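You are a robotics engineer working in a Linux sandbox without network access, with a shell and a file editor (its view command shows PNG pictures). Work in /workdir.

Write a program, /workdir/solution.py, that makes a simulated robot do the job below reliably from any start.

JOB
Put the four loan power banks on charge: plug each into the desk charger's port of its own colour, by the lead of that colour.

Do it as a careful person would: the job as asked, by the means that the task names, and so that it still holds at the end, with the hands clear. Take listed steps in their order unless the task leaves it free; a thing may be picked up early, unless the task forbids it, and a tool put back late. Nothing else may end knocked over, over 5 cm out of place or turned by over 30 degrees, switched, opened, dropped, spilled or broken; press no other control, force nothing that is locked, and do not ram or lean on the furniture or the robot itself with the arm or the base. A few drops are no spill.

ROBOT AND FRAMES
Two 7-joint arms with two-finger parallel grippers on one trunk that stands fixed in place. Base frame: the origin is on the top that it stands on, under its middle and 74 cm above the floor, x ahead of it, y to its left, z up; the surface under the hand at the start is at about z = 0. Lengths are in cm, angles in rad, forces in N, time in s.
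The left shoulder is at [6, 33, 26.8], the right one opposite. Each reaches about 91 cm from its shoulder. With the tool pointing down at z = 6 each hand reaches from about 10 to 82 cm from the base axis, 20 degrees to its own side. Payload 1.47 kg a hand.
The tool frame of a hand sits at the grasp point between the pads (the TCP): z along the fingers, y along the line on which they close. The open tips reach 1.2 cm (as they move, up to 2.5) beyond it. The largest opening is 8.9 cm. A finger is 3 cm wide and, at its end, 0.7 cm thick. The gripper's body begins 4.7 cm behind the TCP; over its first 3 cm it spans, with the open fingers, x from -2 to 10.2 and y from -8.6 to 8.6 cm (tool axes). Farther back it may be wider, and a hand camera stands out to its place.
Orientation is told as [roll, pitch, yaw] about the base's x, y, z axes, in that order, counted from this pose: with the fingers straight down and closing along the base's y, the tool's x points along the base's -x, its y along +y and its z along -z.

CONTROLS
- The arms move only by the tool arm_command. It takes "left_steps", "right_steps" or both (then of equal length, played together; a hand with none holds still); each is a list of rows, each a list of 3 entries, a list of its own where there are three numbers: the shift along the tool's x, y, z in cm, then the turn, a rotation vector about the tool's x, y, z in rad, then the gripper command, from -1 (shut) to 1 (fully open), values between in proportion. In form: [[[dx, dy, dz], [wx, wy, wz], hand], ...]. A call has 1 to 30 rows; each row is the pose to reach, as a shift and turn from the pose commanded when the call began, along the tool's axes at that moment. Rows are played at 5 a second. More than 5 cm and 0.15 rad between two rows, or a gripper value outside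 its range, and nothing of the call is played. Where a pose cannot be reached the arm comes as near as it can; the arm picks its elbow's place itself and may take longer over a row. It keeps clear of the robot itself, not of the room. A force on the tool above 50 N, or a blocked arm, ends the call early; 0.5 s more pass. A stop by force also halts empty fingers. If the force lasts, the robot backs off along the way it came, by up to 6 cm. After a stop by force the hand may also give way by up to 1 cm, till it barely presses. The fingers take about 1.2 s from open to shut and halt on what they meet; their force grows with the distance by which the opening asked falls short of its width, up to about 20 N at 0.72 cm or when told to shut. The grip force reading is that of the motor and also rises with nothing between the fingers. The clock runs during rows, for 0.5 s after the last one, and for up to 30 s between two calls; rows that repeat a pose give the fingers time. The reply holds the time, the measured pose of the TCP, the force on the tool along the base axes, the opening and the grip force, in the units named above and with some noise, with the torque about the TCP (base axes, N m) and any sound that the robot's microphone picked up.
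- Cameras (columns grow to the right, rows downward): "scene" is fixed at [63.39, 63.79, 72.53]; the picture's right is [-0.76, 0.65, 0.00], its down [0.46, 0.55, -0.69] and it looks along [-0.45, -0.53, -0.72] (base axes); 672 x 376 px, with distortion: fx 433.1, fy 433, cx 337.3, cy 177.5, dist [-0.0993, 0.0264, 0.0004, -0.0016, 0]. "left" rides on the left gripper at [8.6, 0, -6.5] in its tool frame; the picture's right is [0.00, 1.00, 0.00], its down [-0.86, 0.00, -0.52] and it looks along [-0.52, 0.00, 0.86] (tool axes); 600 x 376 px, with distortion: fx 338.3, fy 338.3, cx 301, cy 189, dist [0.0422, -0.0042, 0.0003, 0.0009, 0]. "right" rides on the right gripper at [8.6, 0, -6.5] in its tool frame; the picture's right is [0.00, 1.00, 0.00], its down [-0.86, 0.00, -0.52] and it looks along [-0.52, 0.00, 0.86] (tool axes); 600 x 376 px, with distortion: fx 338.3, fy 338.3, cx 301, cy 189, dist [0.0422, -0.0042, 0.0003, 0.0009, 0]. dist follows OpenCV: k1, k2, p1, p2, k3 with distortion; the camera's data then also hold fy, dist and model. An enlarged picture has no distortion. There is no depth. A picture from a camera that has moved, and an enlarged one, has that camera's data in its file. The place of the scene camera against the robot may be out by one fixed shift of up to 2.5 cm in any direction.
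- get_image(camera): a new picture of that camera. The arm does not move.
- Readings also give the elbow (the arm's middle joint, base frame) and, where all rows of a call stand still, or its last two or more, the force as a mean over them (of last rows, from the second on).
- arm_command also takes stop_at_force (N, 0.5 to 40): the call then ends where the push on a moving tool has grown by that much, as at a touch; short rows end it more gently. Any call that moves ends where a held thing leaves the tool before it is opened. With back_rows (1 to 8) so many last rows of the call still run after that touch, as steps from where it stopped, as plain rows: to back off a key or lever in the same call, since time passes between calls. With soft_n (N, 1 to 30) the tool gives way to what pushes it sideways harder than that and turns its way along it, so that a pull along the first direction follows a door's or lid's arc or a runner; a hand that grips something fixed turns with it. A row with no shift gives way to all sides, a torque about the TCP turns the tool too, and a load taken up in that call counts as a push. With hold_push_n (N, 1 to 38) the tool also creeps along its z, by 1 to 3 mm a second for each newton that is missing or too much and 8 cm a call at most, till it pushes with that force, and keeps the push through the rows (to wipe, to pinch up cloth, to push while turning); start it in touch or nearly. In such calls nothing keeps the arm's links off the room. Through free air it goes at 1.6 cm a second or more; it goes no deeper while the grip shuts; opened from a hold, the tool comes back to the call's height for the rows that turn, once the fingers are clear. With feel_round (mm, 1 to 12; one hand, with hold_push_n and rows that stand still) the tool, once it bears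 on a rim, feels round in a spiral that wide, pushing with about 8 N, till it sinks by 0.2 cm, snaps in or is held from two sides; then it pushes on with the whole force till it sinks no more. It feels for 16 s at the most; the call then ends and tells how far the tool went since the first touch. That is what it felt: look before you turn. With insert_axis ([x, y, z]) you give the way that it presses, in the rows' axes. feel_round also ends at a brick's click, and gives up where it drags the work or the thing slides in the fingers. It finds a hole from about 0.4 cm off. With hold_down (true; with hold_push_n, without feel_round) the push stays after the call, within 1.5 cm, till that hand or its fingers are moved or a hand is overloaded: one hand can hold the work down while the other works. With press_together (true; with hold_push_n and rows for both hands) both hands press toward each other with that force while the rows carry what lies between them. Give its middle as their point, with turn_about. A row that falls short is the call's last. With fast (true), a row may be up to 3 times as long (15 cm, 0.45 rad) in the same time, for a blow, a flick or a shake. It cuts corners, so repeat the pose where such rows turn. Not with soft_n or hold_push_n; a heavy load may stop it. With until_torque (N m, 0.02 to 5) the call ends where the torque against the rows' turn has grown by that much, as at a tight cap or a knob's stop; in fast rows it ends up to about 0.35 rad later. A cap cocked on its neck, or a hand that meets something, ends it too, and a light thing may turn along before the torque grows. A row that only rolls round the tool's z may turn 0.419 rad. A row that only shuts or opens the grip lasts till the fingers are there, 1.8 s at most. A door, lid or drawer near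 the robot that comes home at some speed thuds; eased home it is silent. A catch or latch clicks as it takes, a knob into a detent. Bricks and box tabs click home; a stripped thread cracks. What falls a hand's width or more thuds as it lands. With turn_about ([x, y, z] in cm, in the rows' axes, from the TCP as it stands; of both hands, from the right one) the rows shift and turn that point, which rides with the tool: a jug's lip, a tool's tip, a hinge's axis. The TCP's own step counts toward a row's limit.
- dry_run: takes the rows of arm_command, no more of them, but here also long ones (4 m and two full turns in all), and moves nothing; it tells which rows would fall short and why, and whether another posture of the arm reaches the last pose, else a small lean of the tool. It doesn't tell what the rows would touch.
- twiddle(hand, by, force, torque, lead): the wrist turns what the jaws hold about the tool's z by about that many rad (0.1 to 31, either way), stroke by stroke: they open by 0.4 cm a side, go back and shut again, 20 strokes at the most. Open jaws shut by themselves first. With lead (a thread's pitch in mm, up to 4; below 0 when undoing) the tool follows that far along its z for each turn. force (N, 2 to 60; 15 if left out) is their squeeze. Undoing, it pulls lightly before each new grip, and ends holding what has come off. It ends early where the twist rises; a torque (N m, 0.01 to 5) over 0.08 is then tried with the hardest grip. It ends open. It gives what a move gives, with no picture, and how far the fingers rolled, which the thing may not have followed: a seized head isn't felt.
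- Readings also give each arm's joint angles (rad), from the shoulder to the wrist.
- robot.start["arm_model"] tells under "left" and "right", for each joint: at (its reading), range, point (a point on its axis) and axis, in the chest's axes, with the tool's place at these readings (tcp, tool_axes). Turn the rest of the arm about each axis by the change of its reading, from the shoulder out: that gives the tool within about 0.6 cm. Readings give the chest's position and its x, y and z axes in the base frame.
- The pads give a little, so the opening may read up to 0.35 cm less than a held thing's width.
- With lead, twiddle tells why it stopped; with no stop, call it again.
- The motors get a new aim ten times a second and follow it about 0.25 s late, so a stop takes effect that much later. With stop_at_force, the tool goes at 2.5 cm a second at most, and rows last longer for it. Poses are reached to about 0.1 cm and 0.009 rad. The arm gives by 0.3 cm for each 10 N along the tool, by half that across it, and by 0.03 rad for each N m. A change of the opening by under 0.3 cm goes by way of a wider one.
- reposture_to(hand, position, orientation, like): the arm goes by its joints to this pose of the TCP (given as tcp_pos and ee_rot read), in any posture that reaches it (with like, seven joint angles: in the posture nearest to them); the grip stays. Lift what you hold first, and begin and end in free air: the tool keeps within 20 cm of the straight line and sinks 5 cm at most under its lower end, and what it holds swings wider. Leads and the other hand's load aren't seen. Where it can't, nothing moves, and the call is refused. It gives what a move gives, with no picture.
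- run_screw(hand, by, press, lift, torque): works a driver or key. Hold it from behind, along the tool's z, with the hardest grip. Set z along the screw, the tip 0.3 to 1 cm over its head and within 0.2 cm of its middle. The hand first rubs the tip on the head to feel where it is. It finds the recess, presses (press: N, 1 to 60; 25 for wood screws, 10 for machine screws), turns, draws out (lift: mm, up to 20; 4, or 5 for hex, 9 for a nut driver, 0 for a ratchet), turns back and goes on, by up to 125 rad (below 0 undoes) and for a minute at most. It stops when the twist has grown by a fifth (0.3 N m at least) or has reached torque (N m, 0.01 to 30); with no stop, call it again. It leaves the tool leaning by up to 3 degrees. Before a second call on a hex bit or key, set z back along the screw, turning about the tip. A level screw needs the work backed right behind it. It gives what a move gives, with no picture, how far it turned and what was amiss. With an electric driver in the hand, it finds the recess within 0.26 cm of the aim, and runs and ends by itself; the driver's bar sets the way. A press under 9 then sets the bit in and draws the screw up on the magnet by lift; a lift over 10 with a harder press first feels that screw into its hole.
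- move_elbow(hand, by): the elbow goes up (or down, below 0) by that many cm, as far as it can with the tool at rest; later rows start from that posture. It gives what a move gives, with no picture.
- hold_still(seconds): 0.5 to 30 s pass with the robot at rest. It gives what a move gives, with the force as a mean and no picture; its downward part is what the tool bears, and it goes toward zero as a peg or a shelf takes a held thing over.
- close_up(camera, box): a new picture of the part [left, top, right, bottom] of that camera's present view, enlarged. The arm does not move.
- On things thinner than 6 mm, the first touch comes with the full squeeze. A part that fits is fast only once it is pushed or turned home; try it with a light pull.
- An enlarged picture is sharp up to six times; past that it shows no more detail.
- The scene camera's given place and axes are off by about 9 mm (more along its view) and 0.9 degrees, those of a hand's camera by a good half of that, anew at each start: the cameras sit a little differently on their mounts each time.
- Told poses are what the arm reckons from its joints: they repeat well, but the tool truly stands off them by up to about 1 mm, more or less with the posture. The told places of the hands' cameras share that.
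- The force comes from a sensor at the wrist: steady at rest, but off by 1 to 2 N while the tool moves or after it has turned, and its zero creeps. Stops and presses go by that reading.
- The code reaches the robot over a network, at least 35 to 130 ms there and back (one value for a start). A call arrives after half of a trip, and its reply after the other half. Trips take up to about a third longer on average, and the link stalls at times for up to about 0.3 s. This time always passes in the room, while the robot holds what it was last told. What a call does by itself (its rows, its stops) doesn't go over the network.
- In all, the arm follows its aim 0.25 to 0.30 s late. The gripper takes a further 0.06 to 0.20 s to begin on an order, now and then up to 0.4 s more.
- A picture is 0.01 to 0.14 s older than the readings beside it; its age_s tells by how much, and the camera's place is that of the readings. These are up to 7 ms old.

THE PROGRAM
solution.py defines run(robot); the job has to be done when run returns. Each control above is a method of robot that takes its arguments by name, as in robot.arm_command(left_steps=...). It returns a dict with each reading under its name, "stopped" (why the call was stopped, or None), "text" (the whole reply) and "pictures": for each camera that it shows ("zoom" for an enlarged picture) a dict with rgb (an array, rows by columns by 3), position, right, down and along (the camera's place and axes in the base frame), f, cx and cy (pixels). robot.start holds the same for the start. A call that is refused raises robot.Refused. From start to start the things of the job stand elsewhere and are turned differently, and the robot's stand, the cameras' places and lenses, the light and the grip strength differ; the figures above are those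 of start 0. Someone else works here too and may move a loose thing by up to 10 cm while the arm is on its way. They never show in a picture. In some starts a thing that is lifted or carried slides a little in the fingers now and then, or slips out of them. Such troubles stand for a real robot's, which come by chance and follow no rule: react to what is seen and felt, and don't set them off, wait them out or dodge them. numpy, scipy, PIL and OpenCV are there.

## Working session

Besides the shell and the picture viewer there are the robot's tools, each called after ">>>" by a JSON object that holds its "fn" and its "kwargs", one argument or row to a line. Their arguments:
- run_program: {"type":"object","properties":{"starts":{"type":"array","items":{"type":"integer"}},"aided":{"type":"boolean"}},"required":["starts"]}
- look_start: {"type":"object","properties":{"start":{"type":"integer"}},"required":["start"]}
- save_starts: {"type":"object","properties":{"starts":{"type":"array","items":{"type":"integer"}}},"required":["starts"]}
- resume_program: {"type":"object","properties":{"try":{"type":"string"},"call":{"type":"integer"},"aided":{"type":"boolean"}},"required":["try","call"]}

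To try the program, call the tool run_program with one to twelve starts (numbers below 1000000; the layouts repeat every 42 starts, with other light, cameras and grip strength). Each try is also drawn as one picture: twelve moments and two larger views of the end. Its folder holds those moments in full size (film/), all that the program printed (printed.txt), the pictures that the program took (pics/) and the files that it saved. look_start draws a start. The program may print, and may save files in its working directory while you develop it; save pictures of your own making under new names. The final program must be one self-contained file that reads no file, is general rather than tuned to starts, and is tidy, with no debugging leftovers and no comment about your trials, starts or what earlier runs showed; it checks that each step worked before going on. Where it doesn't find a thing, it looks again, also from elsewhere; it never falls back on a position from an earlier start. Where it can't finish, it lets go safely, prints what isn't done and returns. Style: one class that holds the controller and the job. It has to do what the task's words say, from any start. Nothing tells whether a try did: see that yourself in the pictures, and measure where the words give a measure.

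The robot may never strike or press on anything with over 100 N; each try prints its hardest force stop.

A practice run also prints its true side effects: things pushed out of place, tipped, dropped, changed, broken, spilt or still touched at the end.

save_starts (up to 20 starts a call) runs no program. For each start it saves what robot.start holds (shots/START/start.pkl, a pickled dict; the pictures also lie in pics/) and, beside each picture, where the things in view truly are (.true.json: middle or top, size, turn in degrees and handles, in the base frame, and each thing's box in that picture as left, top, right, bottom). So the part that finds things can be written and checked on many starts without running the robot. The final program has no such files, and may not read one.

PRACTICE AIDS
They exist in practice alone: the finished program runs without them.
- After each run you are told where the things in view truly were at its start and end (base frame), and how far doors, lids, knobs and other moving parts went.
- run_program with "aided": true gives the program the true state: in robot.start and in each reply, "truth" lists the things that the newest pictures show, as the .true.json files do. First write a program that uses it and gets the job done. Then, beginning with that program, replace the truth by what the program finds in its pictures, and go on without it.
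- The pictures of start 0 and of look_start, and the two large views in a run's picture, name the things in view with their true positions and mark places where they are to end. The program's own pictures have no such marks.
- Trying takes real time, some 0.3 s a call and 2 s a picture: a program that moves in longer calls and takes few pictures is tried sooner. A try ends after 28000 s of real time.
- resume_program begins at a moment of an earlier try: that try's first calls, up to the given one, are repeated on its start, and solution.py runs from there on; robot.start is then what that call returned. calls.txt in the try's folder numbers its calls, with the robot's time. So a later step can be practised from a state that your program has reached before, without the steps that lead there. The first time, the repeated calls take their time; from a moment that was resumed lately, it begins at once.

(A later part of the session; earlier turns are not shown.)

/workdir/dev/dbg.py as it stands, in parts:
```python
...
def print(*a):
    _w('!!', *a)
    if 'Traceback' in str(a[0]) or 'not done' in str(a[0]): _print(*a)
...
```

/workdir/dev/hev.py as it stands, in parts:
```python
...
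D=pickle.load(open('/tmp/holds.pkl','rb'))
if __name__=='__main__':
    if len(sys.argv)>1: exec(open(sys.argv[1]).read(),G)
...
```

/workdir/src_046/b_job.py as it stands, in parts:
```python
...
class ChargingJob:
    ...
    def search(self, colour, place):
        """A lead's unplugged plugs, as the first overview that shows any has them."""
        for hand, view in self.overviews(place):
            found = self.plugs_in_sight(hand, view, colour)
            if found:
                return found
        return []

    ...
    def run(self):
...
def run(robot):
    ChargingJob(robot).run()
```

View /workdir/runs/047_start543181/film.png

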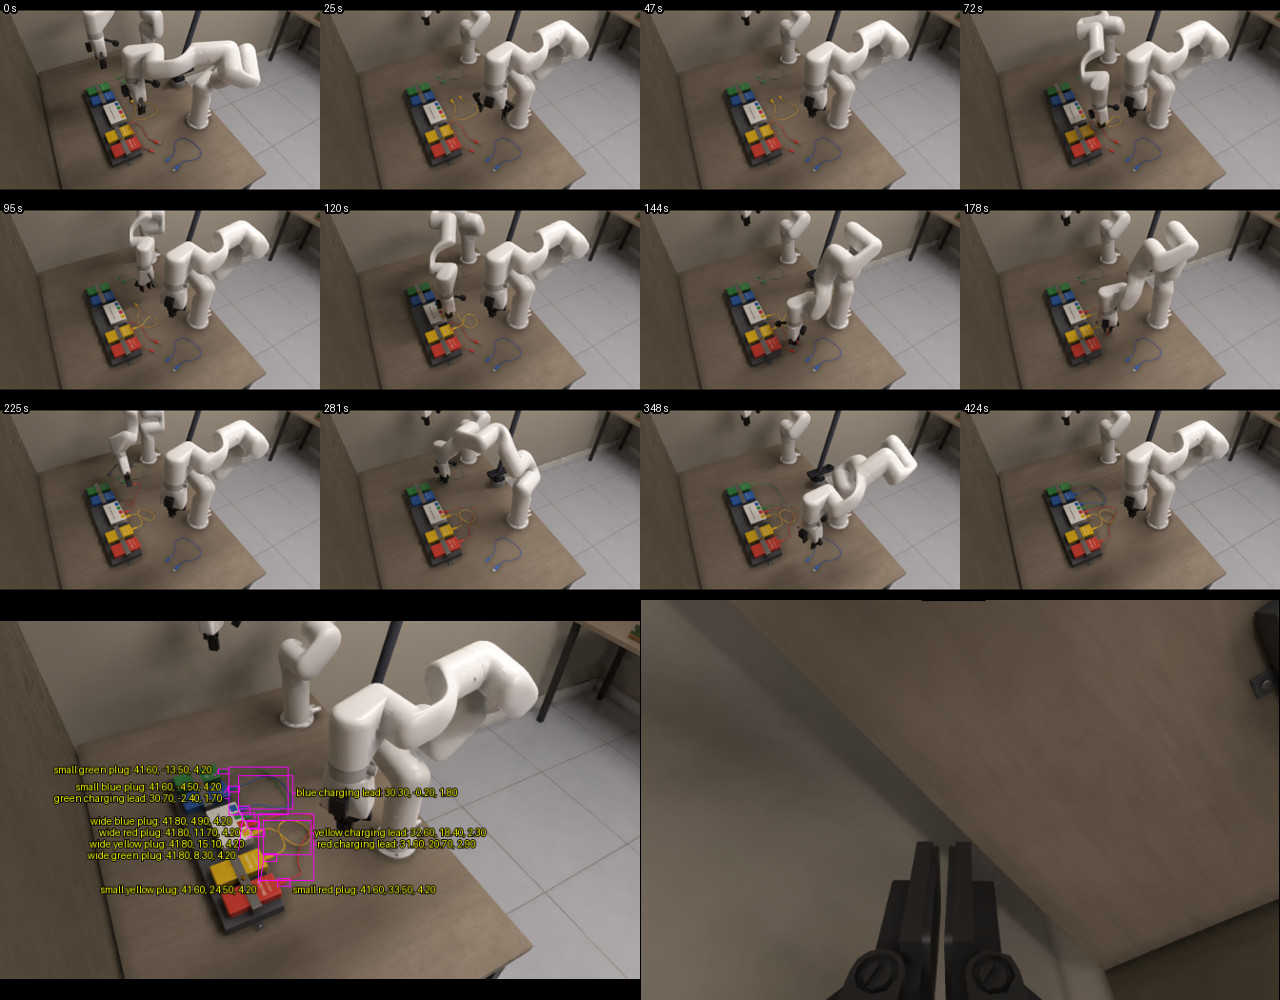

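>>> {"fn": "run_program", "kwargs": {
  "starts": [260064,464620,450836,169828,128358,766692,366719,743292,654763,290502,318896,272233]
}}

```text
start 260064: the program ran to its end; ended at 418 s after 365 calls; force stops 0; side effects: none; picture: runs/048_start260064/film.png
truly, at the start (base frame, cm): blue charging lead middle [25.2, 37.8, 0.2]; wide blue plug middle [36.9, 40.2, 0.5], turned -93.0 degrees; small blue plug middle [36.5, 34.3, 0.4], turned -93.0 degrees; red charging lead middle [26.4, 4.7, 0.3]; wide red plug middle [23.6, 16.1, 0.5], turned 0.0 degrees; small red plug middle [29.6, 16.2, 0.4], turned 0.0 degrees; yellow charging lead middle [30.4, -1.3, 0.3]; wide yellow plug middle [39.0, -9.3, 0.5], turned -150.0 degrees; small yellow plug middle [34.0, -12.7, 0.4], turned -147.0 degrees; green charging lead middle [24.6, -42.2, 0.2]; wide green plug middle [35.9, -38.3, 0.5], turned -86.0 degrees; small green plug middle [36.2, -44.3, 0.4], turned -86.0 degrees
truly, at the end (base frame, cm): blue charging lead middle [30.3, -10.1, 1.8]; wide blue plug middle [41.8, -5.1, 4.2], turned -90.0 degrees; small blue plug middle [41.6, -14.5, 4.2], turned -90.0 degrees; red charging lead middle [35.1, 10.4, 1.8]; wide red plug middle [41.8, 1.7, 4.2], turned -90.0 degrees; small red plug middle [41.6, 23.5, 4.2], turned -90.0 degrees; yellow charging lead middle [32.3, 10.4, 2.7]; wide yellow plug middle [41.8, 5.1, 4.2], turned -90.0 degrees; small yellow plug middle [41.6, 14.5, 4.2], turned -90.0 degrees; green charging lead middle [30.7, -12.5, 1.7]; wide green plug middle [41.8, -1.7, 4.2], turned -90.0 degrees; small green plug middle [41.6, -23.5, 4.2], turned -90.0 degrees
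all four power banks are on charge

start 464620: the program ran to its end; ended at 450 s after 363 calls; force stops 0; side effects: none; picture: runs/048_start464620/film.png
truly, at the start (base frame, cm): blue charging lead middle [28.9, 24.2, 0.2]; wide blue plug middle [40.8, 22.4, 0.5], turned -113.0 degrees; small blue plug middle [38.3, 17.0, 0.4], turned -113.0 degrees; red charging lead middle [24.8, -8.6, 0.2]; wide red plug middle [16.2, -0.3, 0.5], turned 31.0 degrees; small red plug middle [21.5, 2.7, 0.4], turned 31.0 degrees; yellow charging lead middle [36.3, -19.0, 0.2]; wide yellow plug middle [32.9, -31.6, 0.5], turned 145.0 degrees; small yellow plug middle [28.1, -28.0, 0.4], turned 145.0 degrees; green charging lead middle [40.1, -49.8, 0.2]; wide green plug middle [50.6, -44.1, 0.5], turned -76.0 degrees; small green plug middle [51.9, -49.9, 0.4], turned -76.0 degrees
truly, at the end (base frame, cm): blue charging lead middle [30.2, -19.6, 1.8]; wide blue plug middle [41.8, -15.1, 4.2], turned -90.0 degrees; small blue plug middle [41.6, -24.5, 4.2], turned -90.0 degrees; red charging lead middle [34.5, -0.5, 2.3]; wide red plug middle [41.8, -8.3, 4.2], turned -90.0 degrees; small red plug middle [41.6, 13.5, 4.2], turned -90.0 degrees; yellow charging lead middle [31.9, 1.2, 2.1]; wide yellow plug middle [41.8, -4.9, 4.2], turned -90.0 degrees; small yellow plug middle [41.6, 4.5, 4.2], turned -90.0 degrees; green charging lead middle [30.7, -22.4, 1.7]; wide green plug middle [41.8, -11.7, 4.2], turned -90.0 degrees; small green plug middle [41.6, -33.5, 4.2], turned -90.0 degrees
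all four power banks are on charge

start 450836: the program ran to its end; ended at 426 s after 357 calls; force stops 0; side effects: none; picture: runs/048_start450836/film.png
truly, at the start (base frame, cm): blue charging lead middle [43.1, 47.6, 0.2]; wide blue plug middle [54.8, 45.3, 0.5], turned -116.0 degrees; small blue plug middle [52.0, 39.9, 0.4], turned -116.0 degrees; red charging lead middle [14.4, 7.9, 0.2]; wide red plug middle [18.7, 19.1, 0.5], turned -36.0 degrees; small red plug middle [23.5, 15.5, 0.4], turned -36.0 degrees; yellow charging lead middle [35.9, -13.0, 0.2]; wide yellow plug middle [37.6, -25.4, 0.5], turned 164.0 degrees; small yellow plug middle [31.9, -23.5, 0.4], turned 164.0 degrees; green charging lead middle [23.3, -49.4, 0.2]; wide green plug middle [32.0, -41.2, 0.5], turned -61.0 degrees
truly, at the end (base frame, cm): blue charging lead middle [30.3, -10.1, 1.8]; wide blue plug middle [41.8, -5.1, 4.2], turned -90.0 degrees; small blue plug middle [41.6, -14.5, 4.2], turned -90.0 degrees; red charging lead middle [34.8, 8.8, 2.6]; wide red plug middle [41.8, 1.7, 4.2], turned -90.0 degrees; small red plug middle [41.6, 23.5, 4.2], turned -90.0 degrees; yellow charging lead middle [32.2, 9.8, 2.1]; wide yellow plug middle [41.8, 5.1, 4.2], turned -90.0 degrees; small yellow plug middle [41.6, 14.5, 4.2], turned -90.0 degrees; green charging lead middle [30.7, -12.5, 1.7]; wide green plug middle [41.8, -1.7, 4.2], turned -90.0 degrees; small green plug middle [41.6, -23.5, 4.2], turned -90.0 degrees
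all four power banks are on charge

start 169828: the program ran to its end; ended at 476 s after 371 calls; force stops 0; side effects: none; picture: runs/048_start169828/film.png
truly, at the start (base frame, cm): blue charging lead middle [22.5, 40.3, 0.2]; wide blue plug middle [34.2, 43.0, 0.5], turned -92.0 degrees; small blue plug middle [33.8, 37.0, 0.4], turned -92.0 degrees; red charging lead middle [31.1, 3.9, 0.2]; wide red plug middle [26.5, 11.1, 0.5], turned 25.0 degrees; small red plug middle [32.0, 13.4, 0.4], turned 25.0 degrees; yellow charging lead middle [33.3, -0.7, 0.2]; wide yellow plug middle [39.8, -3.1, 0.5], turned -160.0 degrees; small yellow plug middle [34.1, -5.1, 0.4], turned -160.0 degrees; green charging lead middle [29.1, -32.4, 0.2]; wide green plug middle [40.7, -35.5, 0.5], turned -120.0 degrees; small green plug middle [37.6, -40.7, 0.4], turned -120.0 degrees
truly, at the end (base frame, cm): blue charging lead middle [30.3, -5.1, 1.8]; wide blue plug middle [41.8, -0.1, 4.2], turned -90.0 degrees; small blue plug middle [41.6, -9.5, 4.2], turned -90.0 degrees; red charging lead middle [36.5, 15.3, 1.9]; wide red plug middle [41.8, 6.7, 4.2], turned -90.0 degrees; small red plug middle [41.6, 28.5, 4.2], turned -90.0 degrees; yellow charging lead middle [34.5, 14.5, 3.1]; wide yellow plug middle [41.8, 10.1, 4.2], turned -90.0 degrees; small yellow plug middle [41.6, 19.5, 4.2], turned -90.0 degrees; green charging lead middle [30.7, -7.6, 1.6]; wide green plug middle [41.8, 3.3, 4.2], turned -90.0 degrees; small green plug middle [41.6, -18.5, 4.2], turned -90.0 degrees
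all four power banks are on charge

start 128358: the program ran to its end; ended at 395 s after 329 calls; force stops 0; side effects: none; picture: runs/048_start128358/film.png
truly, at the start (base frame, cm): blue charging lead middle [27.5, 49.9, 0.2]; wide blue plug middle [39.4, 49.5, 0.5], turned -107.0 degrees; small blue plug middle [37.5, 43.8, 0.4], turned -107.0 degrees; red charging lead middle [18.3, 4.6, 0.2]; wide red plug middle [21.1, 16.3, 0.5], turned -28.0 degrees; small red plug middle [26.3, 13.3, 0.4], turned -28.0 degrees; yellow charging lead middle [33.9, -0.9, 0.2]; wide yellow plug middle [29.5, -12.0, 0.5], turned 144.0 degrees; small yellow plug middle [24.8, -8.3, 0.4], turned 144.0 degrees; green charging lead middle [22.3, -33.0, 0.2]; wide green plug middle [34.3, -33.8, 0.5], turned -108.0 degrees; small green plug middle [32.2, -39.4, 0.4], turned -108.0 degrees
truly, at the end (base frame, cm): blue charging lead middle [30.3, -5.2, 1.8]; wide blue plug middle [41.8, -0.1, 4.2], turned -90.0 degrees; small blue plug middle [41.6, -9.5, 4.2], turned -90.0 degrees; red charging lead middle [34.8, 16.8, 3.5]; wide red plug middle [41.8, 6.7, 4.2], turned -90.0 degrees; small red plug middle [41.6, 28.5, 4.2], turned -90.0 degrees; yellow charging lead middle [35.0, 13.9, 3.9]; wide yellow plug middle [41.8, 10.1, 4.2], turned -90.0 degrees; small yellow plug middle [41.6, 19.5, 4.2], turned -90.0 degrees; green charging lead middle [30.7, -7.5, 1.6]; wide green plug middle [41.8, 3.3, 4.2], turned -90.0 degrees; small green plug middle [41.6, -18.5, 4.2], turned -90.0 degrees
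all four power banks are on charge

start 766692: the program ran to its end; ended at 441 s after 364 calls; force stops 0; side effects: none; picture: runs/048_start766692/film.png
truly, at the start (base frame, cm): blue charging lead middle [30.5, 39.0, 0.2]; wide blue plug middle [38.0, 48.3, 0.5], turned -53.0 degrees; small blue plug middle [41.5, 43.4, 0.4], turned -53.0 degrees; red charging lead middle [31.2, 3.8, 0.3]; wide red plug middle [32.9, 15.7, 0.5], turned -26.0 degrees; small red plug middle [38.4, 13.1, 0.4], turned -22.0 degrees; yellow charging lead middle [24.8, 1.7, 0.3]; wide yellow plug middle [29.9, -9.2, 0.5], turned -165.0 degrees; small yellow plug middle [24.0, -10.1, 0.4], turned -169.0 degrees; green charging lead middle [20.5, -49.4, 0.2]; wide green plug middle [28.2, -40.2, 0.5], turned -54.0 degrees; small green plug middle [31.5, -45.2, 0.4], turned -54.0 degrees
truly, at the end (base frame, cm): blue charging lead middle [30.2, -9.9, 1.8]; wide blue plug middle [41.8, -5.1, 4.2], turned -90.0 degrees; red charging lead middle [35.8, 11.4, 2.5]; wide red plug middle [41.8, 1.7, 4.2], turned -90.0 degrees; small red plug middle [41.6, 23.5, 4.2], turned -90.0 degrees; yellow charging lead middle [33.7, 13.5, 2.1]; wide yellow plug middle [41.8, 5.1, 4.2], turned -90.0 degrees; small yellow plug middle [41.6, 14.5, 4.2], turned -90.0 degrees; green charging lead middle [30.7, -12.7, 1.7]; wide green plug middle [41.8, -1.7, 4.2], turned -90.0 degrees; small green plug middle [41.6, -23.5, 4.2], turned -90.0 degrees
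all four power banks are on charge

start 366719: the program ran to its end; ended at 408 s after 331 calls; force stops 0; side effects: none; picture: runs/048_start366719/film.png
truly, at the start (base frame, cm): blue charging lead middle [36.3, 44.5, 0.2]; wide blue plug middle [48.3, 43.3, 0.5], turned -110.0 degrees; small blue plug middle [46.0, 37.8, 0.4], turned -110.0 degrees; red charging lead middle [23.8, 11.3, 0.2]; wide red plug middle [27.6, 22.7, 0.5], turned -33.0 degrees; small red plug middle [32.5, 19.3, 0.4], turned -33.0 degrees; yellow charging lead middle [29.8, -9.5, 0.2]; wide yellow plug middle [26.3, -21.0, 0.5], turned 148.0 degrees; small yellow plug middle [21.2, -17.7, 0.4], turned 148.0 degrees; green charging lead middle [26.5, -38.4, 0.2]; wide green plug middle [38.3, -40.5, 0.5], turned -115.0 degrees; small green plug middle [35.7, -45.9, 0.4], turned -115.0 degrees
truly, at the end (base frame, cm): blue charging lead middle [30.3, -10.2, 1.8]; wide blue plug middle [41.8, -5.1, 4.2], turned -90.0 degrees; small blue plug middle [41.6, -14.5, 4.2], turned -90.0 degrees; red charging lead middle [34.8, 9.3, 2.4]; wide red plug middle [41.8, 1.7, 4.2], turned -90.0 degrees; small red plug middle [41.6, 23.5, 4.2], turned -90.0 degrees; yellow charging lead middle [32.5, 11.1, 2.1]; wide yellow plug middle [41.8, 5.1, 4.2], turned -90.0 degrees; small yellow plug middle [41.6, 14.5, 4.2], turned -90.0 degrees; green charging lead middle [30.7, -12.6, 1.6]; wide green plug middle [41.8, -1.7, 4.2], turned -90.0 degrees; small green plug middle [41.6, -23.5, 4.2], turned -90.0 degrees
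all four power banks are on charge

start 743292: the program ran to its end; ended at 346 s after 309 calls; force stops 0; side effects: none; picture: runs/048_start743292/film.png
truly, at the start (base frame, cm): blue charging lead middle [27.5, 41.8, 0.2]; wide blue plug middle [35.9, 50.3, 0.5], turned -59.0 degrees; small blue plug middle [38.8, 45.1, 0.4], turned -59.0 degrees; red charging lead middle [26.0, 8.5, 0.3]; wide red plug middle [28.0, 20.4, 0.5], turned -25.0 degrees; small red plug middle [33.3, 17.7, 0.4], turned -25.0 degrees; yellow charging lead middle [29.2, 0.9, 0.3]; wide yellow plug middle [27.1, -11.0, 0.5], turned 154.0 degrees; small yellow plug middle [21.8, -8.2, 0.4], turned 154.0 degrees; green charging lead middle [24.8, -28.3, 0.2]; wide green plug middle [36.5, -25.8, 0.5], turned -93.0 degrees; small green plug middle [36.0, -31.8, 0.4], turned -93.0 degrees
truly, at the end (base frame, cm): blue charging lead middle [30.2, -4.9, 1.8]; wide blue plug middle [41.8, -0.1, 4.2], turned -90.0 degrees; small blue plug middle [41.6, -9.5, 4.2], turned -90.0 degrees; red charging lead middle [34.5, 17.0, 3.5]; wide red plug middle [41.8, 6.7, 4.2], turned -90.0 degrees; small red plug middle [41.6, 28.5, 4.2], turned -90.0 degrees; yellow charging lead middle [34.1, 19.4, 2.7]; wide yellow plug middle [41.8, 10.1, 4.2], turned -90.0 degrees; small yellow plug middle [41.6, 19.5, 4.2], turned -90.0 degrees; green charging lead middle [30.7, -7.4, 1.7]; wide green plug middle [41.8, 3.3, 4.2], turned -90.0 degrees; small green plug middle [41.6, -18.5, 4.2], turned -90.0 degrees
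all four power banks are on charge

start 654763: the program ran to its end; ended at 380 s after 337 calls; force stops 0; side effects: none; picture: runs/048_start654763/film.png
truly, at the start (base frame, cm): blue charging lead middle [29.6, 39.1, 0.2]; wide blue plug middle [39.3, 46.1, 0.5], turned -69.0 degrees; small blue plug middle [41.3, 40.4, 0.4], turned -69.0 degrees; red charging lead middle [26.2, 10.5, 0.3]; wide red plug middle [25.9, 22.5, 0.5], turned -13.0 degrees; small red plug middle [31.7, 20.9, 0.4], turned -13.0 degrees; yellow charging lead middle [31.2, 4.5, 0.3]; wide yellow plug middle [32.2, -7.4, 0.5], turned 170.0 degrees; small yellow plug middle [26.3, -6.2, 0.4], turned 170.0 degrees; green charging lead middle [26.3, -27.5, 0.2]; wide green plug middle [38.0, -30.0, 0.5], turned -117.0 degrees; small green plug middle [35.1, -35.3, 0.4], turned -117.0 degrees
truly, at the end (base frame, cm): blue charging lead middle [30.2, -9.9, 1.8]; wide blue plug middle [41.8, -5.1, 4.2], turned -90.0 degrees; small blue plug middle [41.6, -14.5, 4.2], turned -90.0 degrees; red charging lead middle [34.8, 8.3, 2.7]; wide red plug middle [41.8, 1.7, 4.2], turned -90.0 degrees; small red plug middle [41.6, 23.5, 4.2], turned -90.0 degrees; yellow charging lead middle [33.5, 12.4, 2.0]; wide yellow plug middle [41.8, 5.1, 4.2], turned -90.0 degrees; small yellow plug middle [41.6, 14.5, 4.2], turned -90.0 degrees; green charging lead middle [30.7, -12.4, 1.6]; wide green plug middle [41.8, -1.7, 4.2], turned -90.0 degrees; small green plug middle [41.6, -23.5, 4.2], turned -90.0 degrees
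all four power banks are on charge

start 290502: the program ran to its end; ended at 449 s after 365 calls; force stops 0; side effects: none; picture: runs/048_start290502/film.png
truly, at the start (base frame, cm): blue charging lead middle [42.7, 43.3, 0.2]; wide blue plug middle [54.6, 44.5, 0.5], turned -99.0 degrees; small blue plug middle [53.5, 38.6, 0.4], turned -99.0 degrees; red charging lead middle [25.6, 4.3, 0.3]; wide red plug middle [29.6, 15.7, 0.5], turned -33.0 degrees; small red plug middle [34.5, 12.2, 0.4], turned -33.0 degrees; yellow charging lead middle [32.2, -0.9, 0.3]; wide yellow plug middle [29.0, -12.4, 0.5], turned 150.0 degrees; small yellow plug middle [23.8, -9.3, 0.4], turned 150.0 degrees; green charging lead middle [33.7, -50.7, 0.2]; wide green plug middle [41.7, -41.8, 0.5], turned -56.0 degrees; small green plug middle [44.9, -46.9, 0.4], turned -56.0 degrees
truly, at the end (base frame, cm): blue charging lead middle [30.3, -10.2, 1.8]; wide blue plug middle [41.8, -5.1, 4.2], turned -90.0 degrees; small blue plug middle [41.6, -14.5, 4.2], turned -90.0 degrees; red charging lead middle [34.3, 12.8, 2.5]; wide red plug middle [41.8, 1.7, 4.2], turned -90.0 degrees; small red plug middle [41.6, 23.5, 4.2], turned -90.0 degrees; yellow charging lead middle [32.6, 10.7, 2.3]; wide yellow plug middle [41.8, 5.1, 4.2], turned -90.0 degrees; small yellow plug middle [41.6, 14.5, 4.2], turned -90.0 degrees; green charging lead middle [30.7, -12.5, 1.7]; wide green plug middle [41.8, -1.7, 4.2], turned -90.0 degrees; small green plug middle [41.6, -23.5, 4.2], turned -90.0 degrees
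all four power banks are on charge

start 318896: the program ran to its end; ended at 507 s after 402 calls; force stops 0; side effects: none; picture: runs/048_start318896/film.png
truly, at the start (base frame, cm): blue charging lead middle [27.6, 53.0, 0.2]; wide blue plug middle [38.6, 48.3, 0.5], turned -128.0 degrees; small blue plug middle [34.8, 43.7, 0.4], turned -128.0 degrees; red charging lead middle [15.7, 9.2, 0.3]; wide red plug middle [17.6, 21.0, 0.5], turned -24.0 degrees; small red plug middle [23.1, 18.5, 0.4], turned -23.0 degrees; yellow charging lead middle [14.3, 7.3, 0.3]; wide yellow plug middle [21.7, -2.4, 0.5], turned -160.0 degrees; small yellow plug middle [15.5, -4.0, 0.4], turned -154.0 degrees; green charging lead middle [41.7, -42.9, 0.2]; wide green plug middle [50.9, -35.3, 0.5], turned -65.0 degrees; small green plug middle [53.3, -40.8, 0.4], turned -65.0 degrees
truly, at the end (base frame, cm): blue charging lead middle [35.5, -9.3, 3.4]; wide blue plug middle [41.8, -0.1, 4.2], turned -90.0 degrees; small blue plug middle [41.6, -9.5, 4.1], turned 90.0 degrees; red charging lead middle [35.2, 15.8, 2.2]; wide red plug middle [41.8, 6.7, 4.2], turned -90.0 degrees; small red plug middle [41.6, 28.5, 4.2], turned -90.0 degrees; yellow charging lead middle [32.1, 12.7, 2.6]; wide yellow plug middle [41.8, 10.1, 4.2], turned -90.0 degrees; small yellow plug middle [41.6, 19.5, 4.2], turned -90.0 degrees; green charging lead middle [30.7, -7.4, 1.7]; wide green plug middle [41.8, 3.3, 4.2], turned -90.0 degrees; small green plug middle [41.6, -18.5, 4.2], turned -90.0 degrees
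small blue plug: it does not sit flush in its port
all four power banks are on charge

start 272233: the program ran to its end; ended at 472 s after 395 calls; force stops 0; side effects: none; picture: runs/048_start272233/film.png
truly, at the start (base frame, cm): blue charging lead middle [43.6, 32.3, 0.2]; wide blue plug middle [55.1, 35.7, 0.5], turned -88.0 degrees; small blue plug middle [55.2, 29.7, 0.4], turned -88.0 degrees; red charging lead middle [30.7, -3.5, 0.2]; wide red plug middle [34.0, 8.0, 0.5], turned -31.0 degrees; small red plug middle [39.1, 4.8, 0.4], turned -31.0 degrees; yellow charging lead middle [41.4, -7.3, 4.0]; wide yellow plug middle [38.3, -18.3, 0.5], turned 144.0 degrees; small yellow plug middle [33.6, -14.6, 0.4], turned 144.0 degrees; green charging lead middle [31.1, -53.1, 0.2]; wide green plug middle [41.9, -47.9, 0.5], turned -79.0 degrees; small green plug middle [42.9, -53.9, 0.4], turned -79.0 degrees
truly, at the end (base frame, cm): blue charging lead middle [30.2, -15.5, 1.8]; wide blue plug middle [41.8, -10.1, 4.2], turned -90.0 degrees; small blue plug middle [41.6, -19.5, 4.2], turned -90.0 degrees; red charging lead middle [36.8, 7.4, 1.7]; wide red plug middle [41.8, -3.3, 4.2], turned -90.0 degrees; small red plug middle [41.6, 18.5, 4.2], turned -90.0 degrees; yellow charging lead middle [37.7, 8.6, 2.9]; wide yellow plug middle [41.8, 0.1, 4.2], turned -90.0 degrees; small yellow plug middle [41.6, 9.5, 4.2], turned -90.0 degrees; green charging lead middle [30.7, -17.5, 1.6]; wide green plug middle [41.8, -6.7, 4.2], turned -90.0 degrees; small green plug middle [41.6, -28.5, 4.2], turned -90.0 degrees
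all four power banks are on charge
```

```bash
cd /workdir && ls runs/048_start766692/pics | tail -40; tail -80 runs/048_start318896/calls.txt | cut -c1-200; ls runs/048_start318896/pics | tail -70 | tr '\n' ' '
```

```text
368_zoom.json
368_zoom.png
376_zoom.json
376_zoom.png
377_zoom.json
377_zoom.png
379_zoom.json
379_zoom.png
387_zoom.json
387_zoom.png
388_zoom.json
388_zoom.png
389_zoom.json
389_zoom.png
390_zoom.json
390_zoom.png
392_zoom.json
392_zoom.png
393_zoom.json
393_zoom.png
394_zoom.json
394_zoom.png
395_zoom.json
395_zoom.png
398_zoom.json
398_zoom.png
399_zoom.json
399_zoom.png
400_zoom.json
400_zoom.png
401_zoom.json
401_zoom.png
403_zoom.json
403_zoom.png
404_zoom.json
404_zoom.png
405_zoom.json
405_zoom.png
406_zoom.json
406_zoom.png
323 421.4 s close_up
324 423.1 s arm_command
325 423.2 s close_up
326 424.5 s arm_command
327 424.6 s close_up
328 426.2 s arm_command
329 427.0 s reposture_to
330 427.1 s dry_run
331 429.2 s arm_command
332 431.6 s arm_command
333 433.3 s arm_command
334 439.1 s arm_command
335 439.2 s close_up
336 439.4 s close_up
337 440.6 s arm_command
338 440.7 s close_up
339 441.8 s arm_command
340 445.5 s arm_command
341 446.7 s arm_command
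342 448.8 s arm_command
343 450.7 s reposture_to
344 451.8 s arm_command
345 451.9 s close_up
346 452.0 s close_up
347 452.2 s close_up
348 452.3 s close_up
349 454.3 s reposture_to
350 454.4 s close_up
351 454.5 s close_up
352 454.7 s close_up
353 454.8 s close_up
354 456.9 s reposture_to
355 459.2 s reposture_to
356 460.2 s arm_command
357 460.4 s close_up
358 460.7 s close_up
359 460.8 s close_up
360 460.9 s close_up
361 463.1 s reposture_to
362 463.2 s close_up
363 463.3 s close_up
364 463.5 s close_up
365 463.6 s close_up
366 466.6 s reposture_to
367 467.8 s arm_command
368 469.1 s arm_command
369 471.5 s arm_command
370 472.5 s arm_command
371 474.3 s arm_command
372 475.6 s arm_command
373 477.6 s arm_command
374 479.0 s arm_command
375 481.2 s arm_command
376 483.7 s arm_command
377 485.1 s arm_command
378 487.2 s arm_command
379 489.7 s reposture_to
380 492.4 s reposture_to
381 492.5 s close_up
382 492.6 s close_up
383 492.8 s close_up
384 492.9 s close_up
385 495.5 s reposture_to
386 495.6 s close_up
387 495.8 s close_up
388 495.9 s close_up
389 496.1 s close_up
390 498.0 s reposture_to
391 500.1 s reposture_to
392 501.9 s arm_command
393 502.1 s close_up
394 502.2 s close_up
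395 502.3 s close_up
396 502.5 s close_up
397 504.0 s reposture_to
398 504.1 s close_up
399 504.2 s close_up
400 504.4 s close_up
401 504.5 s close_up
402 506.7 s reposture_to
376_zoom.json 376_zoom.png 377_zoom.json 377_zoom.png 379_zoom.json 379_zoom.png 387_zoom.json 387_zoom.png 388_zoom.json 388_zoom.png 389_zoom.json 389_zoom.png 390_zoom.json 390_zoom.png 392_zoom.json 392_zoom.png 393_zoom.json 393_zoom.png 394_zoom.json 394_zoom.png 395_zoom.json 395_zoom.png 399_zoom.json 399_zoom.png 400_zoom.json 400_zoom.png 401_zoom.json 401_zoom.png 402_zoom.json 402_zoom.png 404_zoom.json 404_zoom.png 405_zoom.json 405_zoom.png 406_zoom.json 406_zoom.png 407_zoom.json 407_zoom.png 424_zoom.json 424_zoom.png 425_zoom.json 425_zoom.png 426_zoom.json 426_zoom.png 427_zoom.json 427_zoom.png 430_zoom.json 430_zoom.png 431_zoom.json 431_zoom.png 432_zoom.json 432_zoom.png 433_zoom.json 433_zoom.png 437_zoom.json 437_zoom.png 438_zoom.json 438_zoom.png 439_zoom.json 439_zoom.png 440_zoom.json 440_zoom.png 442_zoom.json 442_zoom.png 443_zoom.json 443_zoom.png 444_zoom.json 444_zoom.png 445_zoom.json 445_zoom.png 
```

```bash
cd /workdir && cat > /tmp/sheet.py <<'E'
import sys,cv2,numpy as np
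def sheet(items,out,cols=4,w=400):
    ims=[]
    for d,n in items:
        im=cv2.imread(f'runs/{d}/pics/{n:03d}_zoom.png')
        im=cv2.resize(im,(w,int(w*im.shape[0]/im.shape[1])))
        im=cv2.resize(im,(w,int(w*376/600)))
        cv2.putText(im,f'{d[9:]}:{n}',(3,14),0,0.5,(255,255,255),1)
        ims.append(im)
    while len(ims)%cols: ims.append(ims[0]*0)
    cv2.imwrite(out,np.vstack([np.hstack(ims[i:i+cols]) for i in range(0,len(ims),cols)]))
if __name__=="__main__":
    sheet([('048_start766692',n) for n in (398,399,400,401,403,404,405,406)],'v/s1.png')
    sheet([('048_start318896',n) for n in (399,400,401,402,404,405,406,407,437,438,439,440,442,443,444,445)],'v/s2.png')
E
python3 /tmp/sheet.py
```

```text
(no output)
```

View /workdir/v/s1.png

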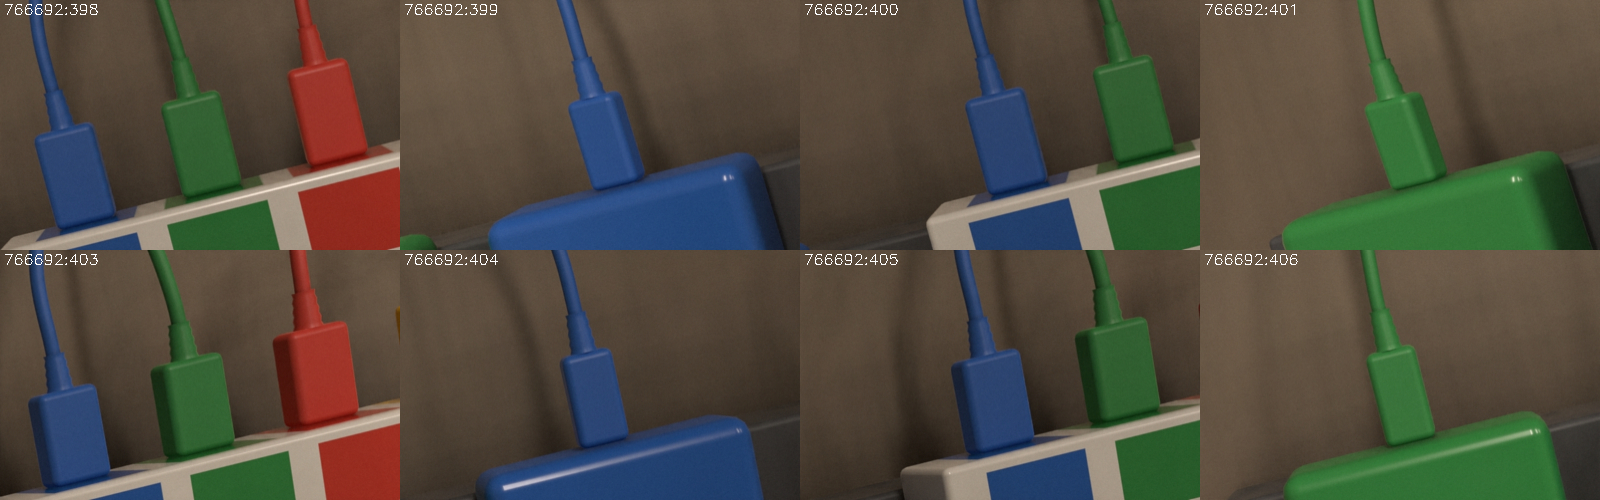

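View /workdir/v/s2.png

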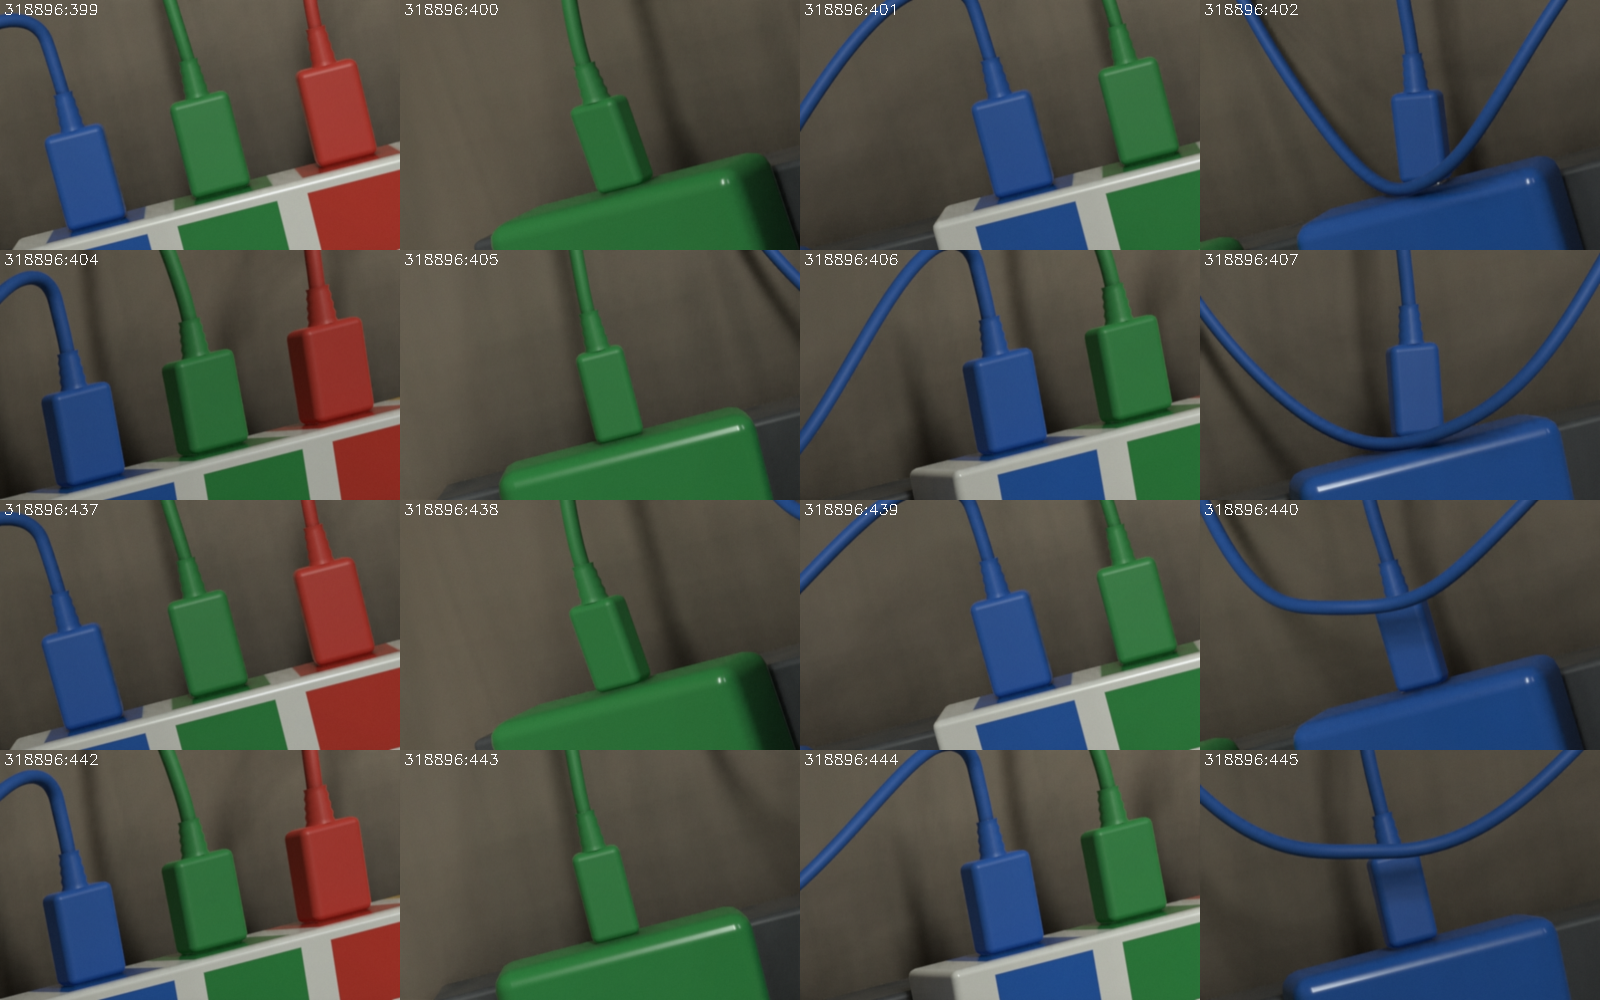

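```bash
cd /workdir && ls runs/048_start318896/pics/*.png | sed 's/.*\///' | tr '\n' ' ' | fold -w 200 | tail -9; cat > /tmp/sheet2.py <<'E'
import sys,cv2,numpy as np,glob,os
d=sys.argv[1];a,b=map(int,sys.argv[2].split('-'));kind=sys.argv[3] if len(sys.argv)>3 else ''
ims=[];w=400
for f in sorted(glob.glob(f'runs/{d}/pics/*.png')):
    n=int(os.path.basename(f)[:3])
    if a<=n<=b and (kind=='all' or 'zoom' not in f):
        im=cv2.resize(cv2.imread(f),(w,250));cv2.putText(im,os.path.basename(f),(3,14),0,0.5,(255,255,255),1);ims.append(im)
cols=4
while len(ims)%cols: ims.append(ims[0]*0)
cv2.imwrite('v/t.png',np.vstack([np.hstack(ims[i:i+cols]) for i in range(0,len(ims),cols)]));print(len(ims))
E
python3 /tmp/sheet2.py 048_start318896 280-380 all
```

```text
32_zoom.png 036_zoom.png 039_zoom.png 044_zoom.png 046_zoom.png 049_left.png 052_left.png 053_zoom.png 054_zoom.png 055_zoom.png 056_zoom.png 057_zoom.png 058_zoom.png 059_left.png 061_zoom.png 062_zo
om.png 067_zoom.png 070_zoom.png 080_zoom.png 081_zoom.png 083_zoom.png 092_left.png 093_zoom.png 101_zoom.png 103_zoom.png 113_zoom.png 114_zoom.png 117_zoom.png 126_right.png 127_zoom.png 134_zoom.p
ng 136_zoom.png 138_zoom.png 148_zoom.png 149_zoom.png 151_zoom.png 159_left.png 164_right.png 167_left.png 168_zoom.png 176_zoom.png 179_zoom.png 181_zoom.png 190_zoom.png 191_zoom.png 193_zoom.png 2
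01_right.png 202_zoom.png 203_zoom.png 210_zoom.png 212_zoom.png 214_zoom.png 232_right.png 233_zoom.png 234_zoom.png 240_zoom.png 242_zoom.png 244_zoom.png 254_zoom.png 255_zoom.png 257_zoom.png 266_
right.png 268_zoom.png 273_zoom.png 275_zoom.png 284_zoom.png 285_zoom.png 287_zoom.png 294_left.png 295_zoom.png 296_zoom.png 303_zoom.png 305_zoom.png 307_zoom.png 323_left.png 324_zoom.png 325_zoom
.png 332_zoom.png 334_zoom.png 336_zoom.png 346_zoom.png 347_zoom.png 349_zoom.png 356_left.png 357_zoom.png 364_zoom.png 366_zoom.png 368_zoom.png 376_zoom.png 377_zoom.png 379_zoom.png 387_zoom.png 
388_zoom.png 389_zoom.png 390_zoom.png 392_zoom.png 393_zoom.png 394_zoom.png 395_zoom.png 399_zoom.png 400_zoom.png 401_zoom.png 402_zoom.png 404_zoom.png 405_zoom.png 406_zoom.png 407_zoom.png 424_z
oom.png 425_zoom.png 426_zoom.png 427_zoom.png 430_zoom.png 431_zoom.png 432_zoom.png 433_zoom.png 437_zoom.png 438_zoom.png 439_zoom.png 440_zoom.png 442_zoom.png 443_zoom.png 444_zoom.png 445_zoom.p
ng 28
```

View /workdir/v/t.png

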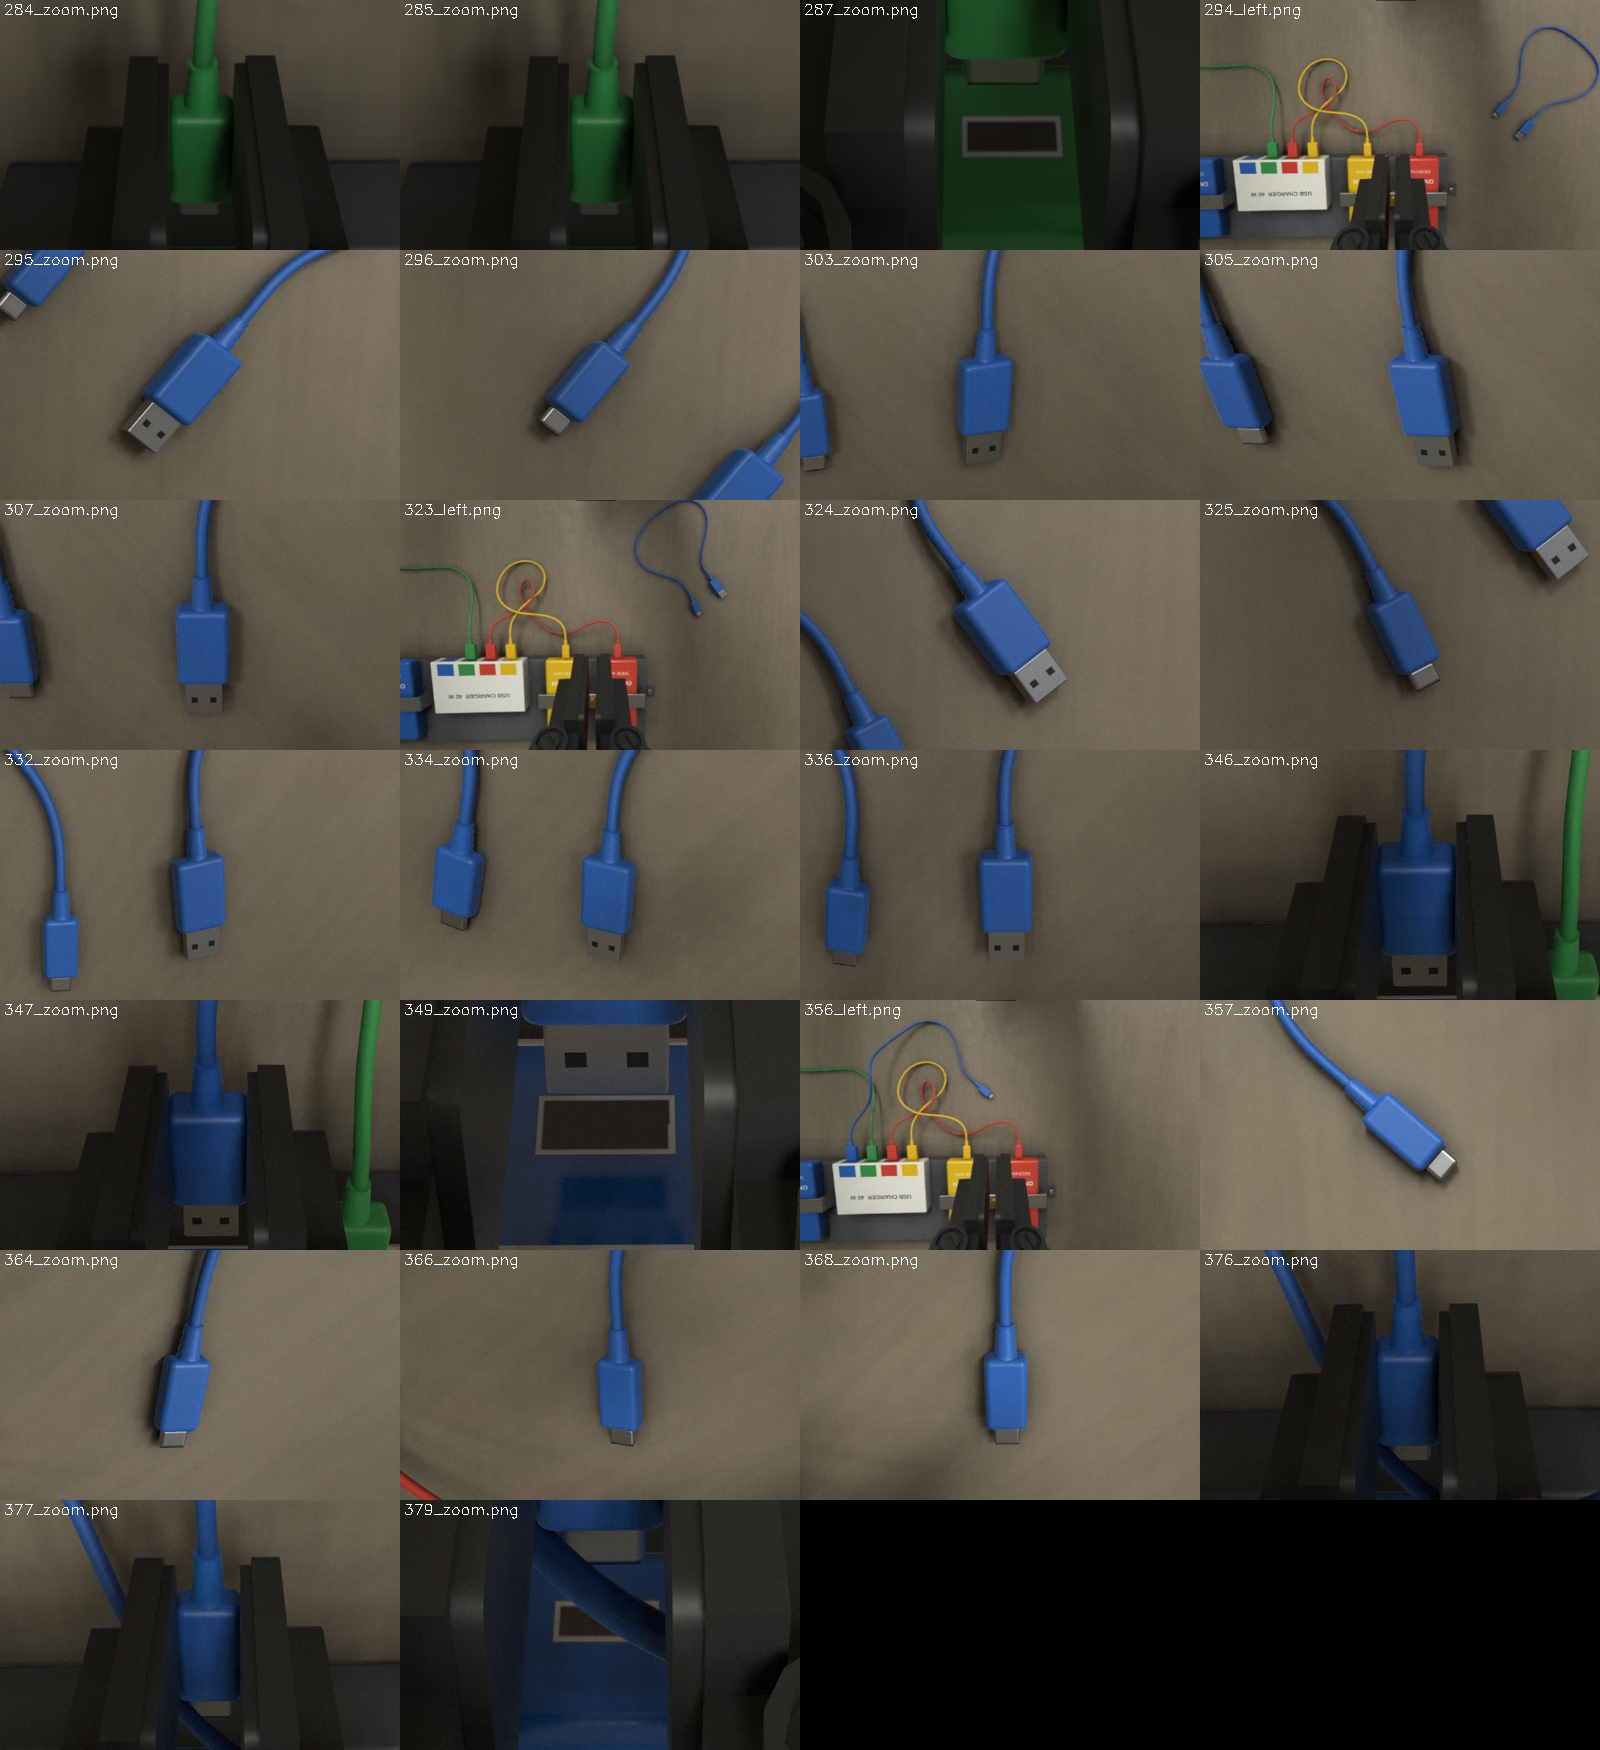

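```bash
cd /workdir && for r in 30 31 32 33 34 35 36 37 38 39 41 42 43 44 45 46; do python3 dev/story.py $r 2>/dev/null | while read l; do n=$(echo $l | sed 's/start\([0-9]*\).*/\1/'); echo "$r L$((n%42)) $(echo $l | tr '|' '\n' | grep -E '(^| |:)b[sw]' | tr '\n' '|' | cut -c1-200) [$n]"; done; done > /tmp/blue.txt; wc -l /tmp/blue.txt; grep ' L32 ' /tmp/blue.txt; echo; grep -vE 'bw( [^|]*IN)? ?\| \[' /tmp/blue.txt | head -20
```

```text
16 /tmp/blue.txt
41 L32  269:bw L x0.8 o1.6 LAY | bw | 328:bs L x0.8 lean-0.04 r-0.38 z0.4 o1.29 IN| [123512]

41 L32  269:bw L x0.8 o1.6 LAY | bw | 328:bs L x0.8 lean-0.04 r-0.38 z0.4 o1.29 IN| [123512]bash: 37_308: value too great for base (error token is "37_308")
bash: 38_309: value too great for base (error token is "38_309")
bash: 39_342: value too great for base (error token is "39_342")
bash: 1_3973: value too great for base (error token is "1_3973")
bash: 42_118: value too great for base (error token is "42_118")
bash: 43_118: value too great for base (error token is "43_118")
bash: 044_13: value too great for base (error token is "044_13")
bash: 045_13: value too great for base (error token is "045_13")
```

```bash
cd /workdir && cat > /tmp/blue.py <<'E'
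import subprocess,re
for r in list(range(24,40))+[41,42,43,44,45,46]:
    out=subprocess.run(['python3','dev/story.py',str(r)],capture_output=True,text=True).stdout
    for l in out.splitlines():
        m=re.match(r'start(\d+) ',l)
        if not m: continue
        n=int(m[1]);ev=[e.strip() for e in l.split(': ',1)[1].split('|')]
        b=[e for e in ev if re.search(r'(^|[ :])b[sw]\b',e)]
        ins=[re.search(r'b[sw]',e)[0] for e in b if e in('bs','bw') or e.endswith('IN')]
        print(r,f'L{n%42}',n,'ODD' if ins[:1]==['bw'] else '',' | '.join(b)[:160])
E
python3 /tmp/blue.py > /tmp/blue.txt; wc -l /tmp/blue.txt; grep ' L32 ' /tmp/blue.txt; echo; grep ODD /tmp/blue.txt
```

```text
37 /tmp/blue.txt
41 L32 123512 ODD 269:bw L x0.8 o1.6 LAY | bw | 328:bs L x0.8 lean-0.04 r-0.38 z0.4 o1.29 IN

41 L32 123512 ODD 269:bw L x0.8 o1.6 LAY | bw | 328:bs L x0.8 lean-0.04 r-0.38 z0.4 o1.29 IN
```

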